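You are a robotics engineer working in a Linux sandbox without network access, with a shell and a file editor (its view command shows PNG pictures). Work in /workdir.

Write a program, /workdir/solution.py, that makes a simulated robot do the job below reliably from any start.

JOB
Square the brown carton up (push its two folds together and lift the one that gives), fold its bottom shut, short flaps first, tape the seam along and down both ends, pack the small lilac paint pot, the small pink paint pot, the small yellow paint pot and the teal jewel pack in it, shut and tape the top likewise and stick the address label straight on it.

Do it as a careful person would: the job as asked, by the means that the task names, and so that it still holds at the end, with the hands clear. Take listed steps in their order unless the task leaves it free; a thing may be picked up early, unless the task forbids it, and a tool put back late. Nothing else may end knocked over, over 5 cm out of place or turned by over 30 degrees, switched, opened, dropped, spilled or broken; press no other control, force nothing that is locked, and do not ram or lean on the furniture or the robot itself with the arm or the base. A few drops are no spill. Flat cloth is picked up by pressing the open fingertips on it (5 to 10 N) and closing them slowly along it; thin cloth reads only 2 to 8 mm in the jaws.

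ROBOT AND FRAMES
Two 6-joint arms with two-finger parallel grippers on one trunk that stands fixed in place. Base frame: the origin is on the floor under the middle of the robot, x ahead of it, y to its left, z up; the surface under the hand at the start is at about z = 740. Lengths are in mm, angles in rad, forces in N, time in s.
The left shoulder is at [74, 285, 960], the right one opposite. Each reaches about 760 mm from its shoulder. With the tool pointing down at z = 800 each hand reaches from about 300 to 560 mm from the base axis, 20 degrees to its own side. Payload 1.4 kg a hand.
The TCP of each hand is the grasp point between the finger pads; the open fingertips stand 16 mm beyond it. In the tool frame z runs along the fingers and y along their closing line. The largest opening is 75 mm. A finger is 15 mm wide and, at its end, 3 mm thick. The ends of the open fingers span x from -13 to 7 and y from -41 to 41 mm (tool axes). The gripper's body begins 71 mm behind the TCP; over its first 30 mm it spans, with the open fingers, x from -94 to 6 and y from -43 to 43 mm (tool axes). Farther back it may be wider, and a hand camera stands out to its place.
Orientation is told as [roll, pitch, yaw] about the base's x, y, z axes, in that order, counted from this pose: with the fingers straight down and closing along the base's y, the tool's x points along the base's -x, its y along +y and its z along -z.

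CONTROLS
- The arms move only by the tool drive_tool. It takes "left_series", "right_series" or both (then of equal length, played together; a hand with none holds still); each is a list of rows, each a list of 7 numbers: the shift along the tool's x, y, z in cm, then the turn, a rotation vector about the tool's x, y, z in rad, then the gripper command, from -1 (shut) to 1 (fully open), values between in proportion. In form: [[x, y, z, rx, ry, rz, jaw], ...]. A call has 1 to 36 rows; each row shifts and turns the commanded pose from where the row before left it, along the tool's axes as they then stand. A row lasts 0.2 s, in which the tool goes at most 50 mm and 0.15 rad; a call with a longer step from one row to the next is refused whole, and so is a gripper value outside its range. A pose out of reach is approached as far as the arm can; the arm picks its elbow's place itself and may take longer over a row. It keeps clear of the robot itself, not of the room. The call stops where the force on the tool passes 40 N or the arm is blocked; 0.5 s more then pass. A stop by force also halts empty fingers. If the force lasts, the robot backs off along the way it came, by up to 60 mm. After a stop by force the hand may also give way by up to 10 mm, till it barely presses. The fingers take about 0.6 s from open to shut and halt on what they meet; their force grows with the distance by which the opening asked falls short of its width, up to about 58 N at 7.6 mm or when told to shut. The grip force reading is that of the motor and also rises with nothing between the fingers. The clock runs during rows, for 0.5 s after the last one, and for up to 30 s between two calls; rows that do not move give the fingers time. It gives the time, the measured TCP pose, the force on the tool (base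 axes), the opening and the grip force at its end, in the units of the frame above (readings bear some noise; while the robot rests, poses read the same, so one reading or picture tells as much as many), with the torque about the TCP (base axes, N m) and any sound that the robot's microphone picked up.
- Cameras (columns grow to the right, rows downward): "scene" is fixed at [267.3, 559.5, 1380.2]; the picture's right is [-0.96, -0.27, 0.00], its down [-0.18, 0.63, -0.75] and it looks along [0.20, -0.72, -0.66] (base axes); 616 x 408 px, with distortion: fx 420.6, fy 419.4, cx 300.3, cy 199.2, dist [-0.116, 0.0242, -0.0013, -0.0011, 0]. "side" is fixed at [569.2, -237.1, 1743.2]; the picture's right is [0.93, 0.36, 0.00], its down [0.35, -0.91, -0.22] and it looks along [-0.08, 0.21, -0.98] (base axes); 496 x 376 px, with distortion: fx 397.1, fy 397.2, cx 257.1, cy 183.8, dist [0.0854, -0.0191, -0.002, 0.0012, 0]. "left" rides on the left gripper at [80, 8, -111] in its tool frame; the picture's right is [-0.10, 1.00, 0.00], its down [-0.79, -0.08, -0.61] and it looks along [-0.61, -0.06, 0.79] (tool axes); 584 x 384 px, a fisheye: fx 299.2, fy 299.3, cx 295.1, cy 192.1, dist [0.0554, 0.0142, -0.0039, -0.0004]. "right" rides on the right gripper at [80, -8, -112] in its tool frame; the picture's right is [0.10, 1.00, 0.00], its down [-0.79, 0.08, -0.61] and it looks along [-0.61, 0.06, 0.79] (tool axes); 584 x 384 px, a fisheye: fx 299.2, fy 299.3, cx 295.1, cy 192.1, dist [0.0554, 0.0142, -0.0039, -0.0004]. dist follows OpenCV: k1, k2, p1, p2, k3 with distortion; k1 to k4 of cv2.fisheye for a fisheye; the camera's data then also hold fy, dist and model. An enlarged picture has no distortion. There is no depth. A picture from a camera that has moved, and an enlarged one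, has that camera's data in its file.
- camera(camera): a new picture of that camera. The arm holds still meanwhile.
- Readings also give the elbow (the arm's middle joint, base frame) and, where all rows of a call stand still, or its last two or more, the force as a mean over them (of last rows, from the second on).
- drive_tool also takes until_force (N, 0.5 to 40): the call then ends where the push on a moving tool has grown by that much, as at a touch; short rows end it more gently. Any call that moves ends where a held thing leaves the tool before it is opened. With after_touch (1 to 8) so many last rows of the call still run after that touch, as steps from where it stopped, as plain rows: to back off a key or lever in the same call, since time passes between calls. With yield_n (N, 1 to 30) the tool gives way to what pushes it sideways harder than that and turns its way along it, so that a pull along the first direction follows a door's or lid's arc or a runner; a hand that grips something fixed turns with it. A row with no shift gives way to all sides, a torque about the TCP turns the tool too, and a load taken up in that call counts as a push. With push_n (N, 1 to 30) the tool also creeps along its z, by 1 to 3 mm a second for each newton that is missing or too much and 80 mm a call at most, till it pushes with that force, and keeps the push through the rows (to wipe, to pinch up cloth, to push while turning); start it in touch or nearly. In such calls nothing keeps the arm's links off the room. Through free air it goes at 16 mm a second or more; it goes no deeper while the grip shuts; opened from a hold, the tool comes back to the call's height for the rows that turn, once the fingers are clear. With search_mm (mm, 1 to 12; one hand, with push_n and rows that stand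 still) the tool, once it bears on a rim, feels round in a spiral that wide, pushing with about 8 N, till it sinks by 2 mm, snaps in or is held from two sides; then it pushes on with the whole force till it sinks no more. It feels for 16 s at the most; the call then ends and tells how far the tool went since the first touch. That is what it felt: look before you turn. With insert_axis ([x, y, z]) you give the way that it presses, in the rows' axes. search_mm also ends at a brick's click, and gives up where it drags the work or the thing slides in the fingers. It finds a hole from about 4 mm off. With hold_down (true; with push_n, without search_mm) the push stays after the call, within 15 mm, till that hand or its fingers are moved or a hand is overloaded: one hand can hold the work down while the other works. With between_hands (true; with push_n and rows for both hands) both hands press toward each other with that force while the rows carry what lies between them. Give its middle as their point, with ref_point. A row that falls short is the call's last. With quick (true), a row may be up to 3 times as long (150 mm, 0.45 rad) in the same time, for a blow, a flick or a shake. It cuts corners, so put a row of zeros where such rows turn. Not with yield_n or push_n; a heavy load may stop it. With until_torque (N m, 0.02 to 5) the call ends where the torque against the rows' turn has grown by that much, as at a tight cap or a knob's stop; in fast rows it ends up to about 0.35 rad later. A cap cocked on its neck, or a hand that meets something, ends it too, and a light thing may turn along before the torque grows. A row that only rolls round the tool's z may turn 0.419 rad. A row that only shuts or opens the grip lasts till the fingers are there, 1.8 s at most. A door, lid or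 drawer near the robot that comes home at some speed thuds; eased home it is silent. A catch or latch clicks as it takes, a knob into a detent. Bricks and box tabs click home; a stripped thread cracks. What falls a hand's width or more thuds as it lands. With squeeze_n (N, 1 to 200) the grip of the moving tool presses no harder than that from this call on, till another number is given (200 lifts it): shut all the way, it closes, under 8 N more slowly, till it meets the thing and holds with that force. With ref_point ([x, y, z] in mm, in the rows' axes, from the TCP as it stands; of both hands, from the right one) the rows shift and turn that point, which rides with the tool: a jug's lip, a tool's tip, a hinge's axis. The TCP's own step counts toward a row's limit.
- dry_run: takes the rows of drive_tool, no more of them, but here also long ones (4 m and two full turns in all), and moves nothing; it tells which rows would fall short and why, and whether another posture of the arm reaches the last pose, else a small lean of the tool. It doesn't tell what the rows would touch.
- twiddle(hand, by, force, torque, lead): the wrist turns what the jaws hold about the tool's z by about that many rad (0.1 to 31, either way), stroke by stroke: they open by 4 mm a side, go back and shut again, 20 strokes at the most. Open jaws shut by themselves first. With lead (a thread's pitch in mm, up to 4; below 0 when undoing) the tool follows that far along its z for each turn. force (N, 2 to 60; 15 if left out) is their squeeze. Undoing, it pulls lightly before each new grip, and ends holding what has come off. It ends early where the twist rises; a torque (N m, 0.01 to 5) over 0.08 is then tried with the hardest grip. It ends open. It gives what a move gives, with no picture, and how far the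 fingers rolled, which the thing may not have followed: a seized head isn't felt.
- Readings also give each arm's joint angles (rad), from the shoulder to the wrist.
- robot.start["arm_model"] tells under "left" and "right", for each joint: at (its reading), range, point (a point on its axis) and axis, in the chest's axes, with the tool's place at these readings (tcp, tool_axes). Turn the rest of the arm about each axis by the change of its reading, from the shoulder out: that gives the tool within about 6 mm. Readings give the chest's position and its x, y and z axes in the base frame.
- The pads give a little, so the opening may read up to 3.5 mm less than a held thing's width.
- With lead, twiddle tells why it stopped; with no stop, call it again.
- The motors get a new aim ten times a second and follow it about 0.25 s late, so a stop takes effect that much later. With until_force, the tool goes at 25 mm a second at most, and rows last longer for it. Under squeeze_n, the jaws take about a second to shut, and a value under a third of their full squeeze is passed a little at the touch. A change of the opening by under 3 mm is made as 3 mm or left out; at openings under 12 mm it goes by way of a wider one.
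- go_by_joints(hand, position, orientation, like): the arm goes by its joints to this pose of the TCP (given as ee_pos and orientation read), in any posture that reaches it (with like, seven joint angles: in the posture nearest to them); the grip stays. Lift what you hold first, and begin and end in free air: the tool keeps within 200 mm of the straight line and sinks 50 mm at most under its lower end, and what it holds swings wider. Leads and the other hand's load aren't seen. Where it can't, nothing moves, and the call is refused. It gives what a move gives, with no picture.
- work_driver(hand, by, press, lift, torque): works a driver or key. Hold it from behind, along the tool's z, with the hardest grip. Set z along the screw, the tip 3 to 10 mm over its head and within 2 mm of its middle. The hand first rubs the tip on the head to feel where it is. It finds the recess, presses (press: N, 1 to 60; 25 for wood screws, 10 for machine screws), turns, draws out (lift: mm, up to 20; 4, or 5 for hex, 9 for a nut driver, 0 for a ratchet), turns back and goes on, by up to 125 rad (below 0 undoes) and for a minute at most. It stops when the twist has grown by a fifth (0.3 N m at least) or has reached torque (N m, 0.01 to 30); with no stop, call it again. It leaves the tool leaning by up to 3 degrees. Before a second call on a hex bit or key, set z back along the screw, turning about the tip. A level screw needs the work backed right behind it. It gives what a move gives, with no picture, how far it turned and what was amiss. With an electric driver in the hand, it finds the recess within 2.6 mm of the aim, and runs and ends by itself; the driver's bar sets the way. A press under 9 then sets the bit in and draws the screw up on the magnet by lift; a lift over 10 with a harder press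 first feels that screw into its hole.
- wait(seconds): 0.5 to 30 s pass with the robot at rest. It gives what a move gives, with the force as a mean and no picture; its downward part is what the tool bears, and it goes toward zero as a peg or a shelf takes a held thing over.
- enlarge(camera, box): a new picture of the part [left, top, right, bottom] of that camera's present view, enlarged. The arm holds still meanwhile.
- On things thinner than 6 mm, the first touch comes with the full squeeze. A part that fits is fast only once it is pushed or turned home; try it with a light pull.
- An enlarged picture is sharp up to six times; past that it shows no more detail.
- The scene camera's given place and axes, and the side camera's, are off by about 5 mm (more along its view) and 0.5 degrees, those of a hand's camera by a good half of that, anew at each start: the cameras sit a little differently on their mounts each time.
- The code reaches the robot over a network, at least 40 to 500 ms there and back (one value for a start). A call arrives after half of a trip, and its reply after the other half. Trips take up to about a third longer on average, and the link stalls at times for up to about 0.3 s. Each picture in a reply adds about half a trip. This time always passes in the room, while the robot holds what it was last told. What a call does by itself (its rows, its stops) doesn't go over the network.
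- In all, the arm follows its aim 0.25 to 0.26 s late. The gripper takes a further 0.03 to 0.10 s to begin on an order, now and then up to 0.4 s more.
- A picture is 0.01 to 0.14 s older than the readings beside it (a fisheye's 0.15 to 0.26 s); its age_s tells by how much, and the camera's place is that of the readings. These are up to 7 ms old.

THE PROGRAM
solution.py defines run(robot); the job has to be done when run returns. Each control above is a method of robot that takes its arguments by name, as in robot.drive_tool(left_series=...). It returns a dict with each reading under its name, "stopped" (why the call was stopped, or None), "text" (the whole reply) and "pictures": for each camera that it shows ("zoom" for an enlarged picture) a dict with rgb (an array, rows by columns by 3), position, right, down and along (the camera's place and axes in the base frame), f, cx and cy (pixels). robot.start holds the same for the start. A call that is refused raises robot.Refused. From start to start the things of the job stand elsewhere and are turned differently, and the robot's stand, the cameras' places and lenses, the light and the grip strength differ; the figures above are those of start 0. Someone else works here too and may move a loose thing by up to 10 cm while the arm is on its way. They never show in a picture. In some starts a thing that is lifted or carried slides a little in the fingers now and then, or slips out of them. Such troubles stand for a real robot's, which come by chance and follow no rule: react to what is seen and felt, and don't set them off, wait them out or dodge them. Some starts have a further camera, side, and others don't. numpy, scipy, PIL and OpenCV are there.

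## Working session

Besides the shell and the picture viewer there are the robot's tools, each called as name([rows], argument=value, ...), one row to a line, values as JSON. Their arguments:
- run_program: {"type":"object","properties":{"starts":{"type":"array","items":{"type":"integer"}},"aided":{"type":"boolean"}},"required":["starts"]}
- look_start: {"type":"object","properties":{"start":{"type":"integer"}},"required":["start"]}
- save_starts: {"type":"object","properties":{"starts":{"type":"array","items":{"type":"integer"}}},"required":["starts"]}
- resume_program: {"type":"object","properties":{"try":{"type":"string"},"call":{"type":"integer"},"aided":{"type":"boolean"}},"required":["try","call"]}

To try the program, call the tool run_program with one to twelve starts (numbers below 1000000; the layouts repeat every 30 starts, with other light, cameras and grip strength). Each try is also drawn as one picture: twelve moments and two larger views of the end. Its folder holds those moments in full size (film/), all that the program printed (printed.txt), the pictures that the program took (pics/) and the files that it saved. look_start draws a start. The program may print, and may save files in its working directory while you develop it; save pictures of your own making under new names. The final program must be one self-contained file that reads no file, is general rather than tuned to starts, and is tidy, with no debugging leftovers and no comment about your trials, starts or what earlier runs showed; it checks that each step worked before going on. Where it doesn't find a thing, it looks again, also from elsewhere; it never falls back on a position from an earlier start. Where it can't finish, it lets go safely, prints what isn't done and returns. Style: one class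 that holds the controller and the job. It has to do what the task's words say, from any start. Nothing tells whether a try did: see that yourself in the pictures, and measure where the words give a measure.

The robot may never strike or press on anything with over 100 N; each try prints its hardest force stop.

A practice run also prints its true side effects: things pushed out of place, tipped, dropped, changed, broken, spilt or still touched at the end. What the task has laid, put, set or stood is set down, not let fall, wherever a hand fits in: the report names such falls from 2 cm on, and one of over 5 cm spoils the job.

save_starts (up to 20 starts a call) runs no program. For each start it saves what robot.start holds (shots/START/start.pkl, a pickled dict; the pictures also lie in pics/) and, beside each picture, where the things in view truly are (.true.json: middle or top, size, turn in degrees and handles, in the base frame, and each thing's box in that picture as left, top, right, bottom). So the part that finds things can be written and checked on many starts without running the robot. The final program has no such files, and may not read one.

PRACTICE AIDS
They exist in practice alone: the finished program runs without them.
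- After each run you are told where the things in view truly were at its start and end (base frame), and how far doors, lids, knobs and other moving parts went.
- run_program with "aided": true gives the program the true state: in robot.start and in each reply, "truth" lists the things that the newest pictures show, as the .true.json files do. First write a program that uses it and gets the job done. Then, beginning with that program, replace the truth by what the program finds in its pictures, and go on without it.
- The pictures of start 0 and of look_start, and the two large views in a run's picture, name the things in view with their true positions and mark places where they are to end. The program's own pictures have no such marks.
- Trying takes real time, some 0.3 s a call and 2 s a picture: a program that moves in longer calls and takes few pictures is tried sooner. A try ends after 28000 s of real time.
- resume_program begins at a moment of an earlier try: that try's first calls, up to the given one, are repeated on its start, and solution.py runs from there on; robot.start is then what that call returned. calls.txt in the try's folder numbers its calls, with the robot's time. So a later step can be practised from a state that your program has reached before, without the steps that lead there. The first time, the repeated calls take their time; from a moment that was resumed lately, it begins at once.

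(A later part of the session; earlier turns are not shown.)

```bash
cd /workdir; ls; ls src dev x; wc -l src/*
```

```text
__pycache__
build.sh
dev
log.txt
pics
runs
shots
solution.py
src
start0
v
x
dev:
S.py
__pycache__
box.py
cal0.py
cal1.py
cal2.py
cal3.py
cal4.py
cal5.py
cal6.py
col.py
counter
ctl.py
ed.py
gun.py
kin_fit.py
last.sh
lay.py
lib.py
mock.py
mont.py
plot.py
remap.py
see1.py
see2.py
see3.py
summ.py
t.py
t1.py
t2.py
t3.py
t4.py
tail.py
top.py

src:
a_math.py
b_const.py
b_see.py
c_motion.py
d_calib.py
e_find.py
f_plan.py
g_goods.py
h_erect.py

x:
cal.py
flip1.py
flip2.py
flip3.py
gun1.py
gun2.py
gun3.py
gun4.py
gunlib.py
lab0.py
lab1.py
lab2.py
long.py
long2.py
probe.py
tape1.py
tape2.py
tape3.py
  260 src/a_math.py
   53 src/b_const.py
  274 src/b_see.py
  243 src/c_motion.py
  190 src/d_calib.py
  117 src/e_find.py
   91 src/f_plan.py
  135 src/g_goods.py
  116 src/h_erect.py
 1479 total
```

```bash
cd /workdir; cat src/a_math.py src/b_const.py
```

```text
"""Erects, tapes, packs and labels a slotted carton with two soft six-joint arms.

Lengths are in mm, forces in N; angles are in rad unless they go through deg(), turn() or aim().
Poses are (position, rotation) pairs in the true base frame: the arms' joint offsets and flex are
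measured with the hand cameras at the start and are taken out in the motion layer.
"""
import itertools
import math
from collections import namedtuple

import cv2
import numpy as np
from scipy import ndimage, optimize, sparse, spatial
from scipy.spatial.transform import Rotation

# ---------------------------------------------------------------- geometry

deg = math.radians


def vec(*v):
    return np.array(v if len(v) > 1 else v[0], float)


def norm(v):
    return np.linalg.norm(v, axis=-1)


def unit(v):
    return vec(v) / norm(vec(v))[..., None]


def rot(v):
    return Rotation.from_rotvec(vec(v)).as_matrix()


def rot_vector(R):
    return Rotation.from_matrix(R).as_rotvec()


def turn(axis, degrees):
    """Rotation about the x, y or z axis."""
    c, s = math.cos(deg(degrees)), math.sin(deg(degrees))
    return vec({'x': [[1, 0, 0], [0, c, -s], [0, s, c]], 'y': [[c, 0, s], [0, 1, 0], [-s, 0, c]],
                'z': [[c, -s, 0], [s, c, 0], [0, 0, 1]]}[axis])


def heading(degrees):
    return vec(math.cos(deg(degrees)), math.sin(deg(degrees)), 0)


def bearing(v):
    return math.degrees(math.atan2(v[1], v[0]))


def wrap(degrees, period=360):
    return (degrees + period / 2) % period - period / 2


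def skew(v):
    return np.cross(np.eye(3), v[..., None, :])


UP = vec(0, 0, 1)
FINGERS_DOWN = np.diag([-1., 1, -1])


def aim(azimuth, tilt, roll=0):
    """Tool axes with the fingers tilted from straight down toward the azimuth."""
    return turn('z', azimuth) @ turn('y', -tilt) @ FINGERS_DOWN @ turn('z', roll)


def lean(azimuth, sideways, tilt):
    """Like aim(), with the fingers also leaning to the left of the azimuth."""
    return turn('z', azimuth) @ turn('x', sideways) @ aim(0, tilt)


# ---------------------------------------------------------------- the arms

HANDS = ('left', 'right')
SIDE = {'left': 1, 'right': -1}
BASE = {h: vec(60, 300 * SIDE[h], 960) for h in HANDS}
Q_MIN = vec(-2.583, -1.536, 0.035, -1.536, 0.035, -2.059)
Q_MAX = vec(3.019, 2.059, 3.054, 1.536, 3.107, 2.059)
GAIN = vec(80, 80, 80, 10, 10, 10)                      # servo stiffness, N m / rad
FRICTION = vec(.007, .016, .018, .015, .012, .009)      # rad by which a joint trails its aim
FLEX = np.radians([.03, .03, .03, .3, .3, .3])          # rad / N m that the readings miss
PLAY = deg(.22)                                         # backlash, taken up by the load
LINK_TO_TOOL = vec([[0, 0, 1], [0, 1, 0], [-1, 0, 0]])
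Chain = namedtuple('Chain', 'p R origins axes')
Way = namedtuple('Way', 'p R jaw force', defaults=(None, None, None, None))


def chain(hand, q):
    """Forward kinematics: the tool pose, and a point and the axis of each joint."""
    s, d = -SIDE[hand], np.degrees(q)
    base = BASE[hand]
    R1 = turn('z', s * d[0])
    shoulder = base + R1 @ vec(20, 0, 0)
    elbow = shoulder + R1 @ turn('y', d[1]) @ vec(0, 0, 264)
    wrist = elbow + R1 @ turn('y', d[1] + d[2] - 90) @ vec(245, 0, 60)
    R4 = R1 @ turn('y', d[1] + d[2] + d[3] - 90)
    swivel = wrist + R4 @ vec(74, 0, 0)
    R6 = R4 @ turn('z', s * (90 - d[4])) @ turn('x', s * d[5])
    return Chain(swivel + R6 @ vec(166.3, 0, -44), R6 @ LINK_TO_TOOL,
                 vec(base, shoulder, elbow, wrist, swivel, swivel),
                 vec(s * UP, R1[:, 1], R1[:, 1], R1[:, 1], -s * R4[:, 2], s * R6[:, 0]))


def inverse(hand, p, R):
    """Inverse kinematics: the joints and their margin to the limits (negative if out of reach)."""
    s = -SIDE[hand]
    w = p + R @ vec(-44, 0, -166.3) - BASE[hand]
    yaw = math.atan2(w[1], w[0])
    M = turn('z', -math.degrees(yaw)) @ R @ LINK_TO_TOOL.T
    pitch = math.atan2(-M[2, 0], M[0, 0])
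    pitch += 2 * math.pi * (pitch < -math.pi / 2)
    x, z = math.hypot(w[0], w[1]) - 20 - 74 * math.cos(pitch), w[2] + 74 * math.sin(pitch)
    span, upper, fore = math.hypot(x, z), 264, math.hypot(245, 60)
    lean = math.atan2(x, z) - math.acos(min(1, (upper ** 2 + span ** 2 - fore ** 2) / (2 * upper * span)))
    droop = math.atan2(upper * math.cos(lean) - z, x - upper * math.sin(lean)) + math.atan2(60, 245)
    q = vec(s * yaw, lean, droop - lean + math.pi / 2, pitch - droop,
            math.pi / 2 - s * math.asin(max(-1, min(1, M[1, 0]))), s * math.atan2(-M[1, 2], M[1, 1]))
    return q, min((q - Q_MIN).min(), (Q_MAX - q).min(), (upper + fore - span) / 100)


def joint_torque(c, point, force, joints=6):
    """Torques (N m) with which the first joints exert a force at a point."""
    return (c.axes * np.cross(point - c.origins, force)).sum(1) / 1000 * (np.arange(6) < joints)


def own_weight(c):
    o = c.origins
    masses = (((o[1] + o[2]) / 2, 14.4, 2), ((o[2] + o[3]) / 2, 9.6, 3), (o[4], 8.5, 4),
              (c.p + c.R @ vec(-27, 0, -98), 8.3, 6))
    return sum(joint_torque(c, point, weight * UP, joints) for point, weight, joints in masses)


def beads(radius, *corners, gap=18):
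    """Spheres (x, y, z, radius) strung along a line through the corners."""
    points = np.vstack([np.linspace(a, b, 2 + int(norm(vec(b) - vec(a)) / gap))[:-1]
                        for a, b in zip(corners, corners[1:])] + [corners[-1]])
    return np.c_[points, np.full(len(points), radius)]


FINGER = np.vstack([beads(1, (6, 1.5, 15), (6, 8, -10), (6, 29, -50), (-50, 29, -50), (-3, 1.5, 15)),
                    beads(1, (-3, 1.5, 15), (-50, 1.5, -35), (-94, 1.5, -49), (-94, 14, -55))])
PALM = np.vstack([beads(12, (-5, 34, -74), (-83, 34, -74), (-83, -34, -74), (-5, -34, -74), (-5, 34, -74)),
                  beads(15, (-80, 0, -74), (-80, 0, -102)), beads(30, (-46, 0, -100), (-46, 0, -175), gap=30),
                  beads(6, (0, 0, -122), (70, 0, -122), gap=10), beads(16, (86, -6, -123), (86, 6, -123))])


def body(c, jaw, load=None):
    """Spheres that cover an arm from the elbow on, with what it holds (given in tool axes)."""
    finger = FINGER + vec(0, jaw / 2, 0, 0)
    hand = np.vstack([finger, finger * vec(1, -1, 1, 1), PALM] + ([] if load is None else [load]))
    o, axis = c.origins, np.cross(c.origins[4] - c.origins[3], c.axes[3]) / 74
    share = np.linspace(0, 1, 8)[:, None]
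    arm = np.vstack([o[2] + (o[3] - o[2]) * share, (o[3] + o[4]) / 2 + axis * 20, o[4], o[4] + axis * 55])
    return np.vstack([np.c_[c.p + hand[:, :3] @ c.R.T, hand[:, 3]], np.c_[arm, np.full(len(arm), 38)]])


Block = namedtuple('Block', 'centre R half')


def block(origin, R, low, high):
    return Block(origin + R @ (vec(low) + vec(high)) / 2, R, (vec(high) - vec(low)) / 2)


def clearance(spheres, thing):
    """How far each sphere keeps off a block."""
    beyond = abs((spheres[..., :3] - thing.centre) @ thing.R) - thing.half
    return norm(np.maximum(beyond, 0)) + np.minimum(beyond.max(-1), 0) - spheres[..., 3]


def room(spheres, blocks):
    """How far some spheres keep off each of some blocks."""
    if not blocks:
        return np.zeros(0)
    centre, R, half = (np.array(part) for part in zip(*blocks))
    beyond = abs((spheres[:, :3] - centre[:, None]) @ R) - half[:, None]
    outside = np.maximum(beyond, 0)
    return (np.sqrt((outside * outside).sum(-1)) + np.minimum(beyond.max(-1), 0) - spheres[:, 3]).min(1)


def shell(blocks):
    """Points, as spheres without a radius, all round some blocks."""
    rings = [(b, [(x, y, z) * b.half for x, y in ((1, 1), (1, -1), (-1, -1), (-1, 1), (1, 1))])
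             for b in blocks for z in (-.9, 0, 1)]
    return np.vstack([np.c_[b.centre + ring[:, :3] @ b.R.T, ring[:, 3]]
                      for b, corners in rings for ring in [beads(0, *corners, gap=25)]])


# ---------------------------------------------------------------- pictures

TABLE = 740.0


View = namedtuple('View', 'name rgb at R f centre dist fisheye tint', defaults=[None])


def make_view(name, pic):
    return View(name, pic['rgb'], vec(pic['position']), np.c_[pic['right'], pic['down'], pic['along']],
                vec(pic['f'], pic.get('fy', pic['f'])), vec(pic['cx'], pic['cy']),
                vec(pic.get('dist', np.zeros(5))), pic.get('model') == 'fisheye')


def distort(d, xy):
    x, y = xy[..., 0], xy[..., 1]
    r2 = np.minimum(x * x + y * y, 2)
    k = 1 + r2 * (d[0] + r2 * (d[1] + r2 * d[4]))
    return np.stack([x * k + 2 * d[2] * x * y + d[3] * (r2 + 2 * x * x),
                     y * k + d[2] * (r2 + 2 * y * y) + 2 * d[3] * x * y], -1)


def bulge(d, angle):
    a2 = np.minimum(angle * angle, 2.5)
    return 1 + a2 * (d[0] + a2 * (d[1] + a2 * (d[2] + a2 * d[3])))


def project(view, points):
    """Pixels of points (any leading shape)."""
    v = (vec(points) - view.at) @ view.R
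    if view.fisheye:
        r = norm(v[..., :2]) + 1e-9
        angle = np.arctan2(r, v[..., 2])
        xy = v[..., :2] * (angle * bulge(view.dist, angle) / r)[..., None]
    else:
        xy = distort(view.dist, np.clip(v[..., :2] / np.maximum(v[..., 2:], 1), -3, 3))
    return view.centre + view.f * xy


def sight(view, pixels):
    """Unit rays of pixels in the camera's axes."""
    xy = (vec(pixels) - view.centre) / view.f
    if view.fisheye:
        angle = r = norm(xy) + 1e-9
        for _ in range(10):
            angle = r / bulge(view.dist, angle)
        return np.concatenate([xy * (np.sin(angle) / r)[..., None], np.cos(angle)[..., None]], -1)
    plain = xy
    for _ in range(15):
        plain = plain + xy - distort(view.dist, plain)
    return unit(np.concatenate([plain, np.ones_like(plain[..., :1])], -1))


def grid(origin, across, down, width, height):
    """Points of a raster on a plane, as rows by columns by 3."""
    u, v = np.meshgrid(np.arange(int(width)), np.arange(int(height)))
    return origin + u[..., None] * across + v[..., None] * down


def lookup(image, pixels, mode=cv2.INTER_LINEAR):
    return cv2.remap(image, pixels.astype(np.float32), None, mode)


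def disc(radius):
    return cv2.getStructuringElement(cv2.MORPH_ELLIPSE, (2 * radius + 1,) * 2)


# ---------------------------------------------------------------- hands and things

GOODS = ('lilac pot', 'pink pot', 'yellow pot', 'jewel pack')
OPEN = 75.0
FINGERTIPS = vec([7, -38.5, 15.3], [7, 38.5, 15.3])     # as a hand camera sees the open ones
TIP_CORNERS = vec([(x, y, 16) for x in (-4, 7) for y in (-2.5, 2.5)])
CHEST = block(np.zeros(3), np.eye(3), (-200, -440, 780), (168, 440, 865))
SHOULDER = {h: block(BASE[h], np.eye(3), (-52, -52, -100), (52, 52, 70)) for h in HANDS}
PARK = {h: Way(vec(215, 385 * SIDE[h], 1020), aim(0, 12)) for h in HANDS}
SURVEY = {
    'left': [[.43, .52, 1.35, .71, 2.29, -.28], [.65, -.37, 2.29, .6, 2.1, -1.39],
             [.18, .41, 2.66, -1.34, 1.64, -1.84], [-.17, -.12, 1.73, 1.08, 1.18, .99],
             [.74, -.3, 2.6, .19, 2.13, 1.3], [-.15, .57, 2.24, -.96, .66, 1.5],
             [-.41, -.43, 2.53, .67, .66, -.94], [-.28, .81, 1.29, .96, .31, -.84]],
    'right': [[-.17, .23, 2.06, .7, .53, .36], [.07, .01, 2.75, -.88, .53, 1.69],
              [.59, -.4, 2.08, .74, 1.48, 1.54], [0, 1, .95, 1.09, .37, .18],
              [-.43, -.14, 2.86, -.68, .49, -1.89], [.83, -.01, 2.78, -.66, 2.13, -1.55],
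              [-.12, -.2, 1.81, 1.11, 1.12, -1.8], [.4, .47, 1.1, .95, 1.68, -.52]]}
# Spread of the errors: shift and turn of a fixed camera or an arm's base; for an arm also its
# joint offsets and the shift and turn of its camera.
HAND_SPREAD = vec([6] * 3 + [.008, .008, .002] + [.015] * 3 + [.04] * 3 + [3] * 3 + [.005] * 3)
FIXED_SPREAD = vec([7] * 3 + [.009] * 3)


WORK = vec(400, 20)                                     # where both arms work best
STILL = np.zeros(3)
AMPLE = 14                                              # mm of room that are enough for any move


def tip_at(point, R, force=STILL, jaw=0):
    return Way(vec(point) - 16 * R[:, 2], R, jaw, vec(force))


def touch(point, R, toward, force=STILL, jaw=0):
    """The way whose fingertip bears on a face at the point, coming at it along toward."""
    weight = np.exp(TIP_CORNERS @ (toward @ R) / 1.5)
    return Way(vec(point) - R @ (weight @ TIP_CORNERS / weight.sum()), R, jaw, vec(force))


def shifted(way, shift, **changes):
    return way._replace(p=way.p + shift, **changes)


def carried(place, ways):
    """Ways given in a thing's frame, in the base frame."""
    G = turn('z', place.yaw)
    return [Way(place.at + G @ way.p, G @ way.R, way.jaw, G @ way.force) for way in ways]


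class Trouble(Exception):
    """A step cannot be done."""
```

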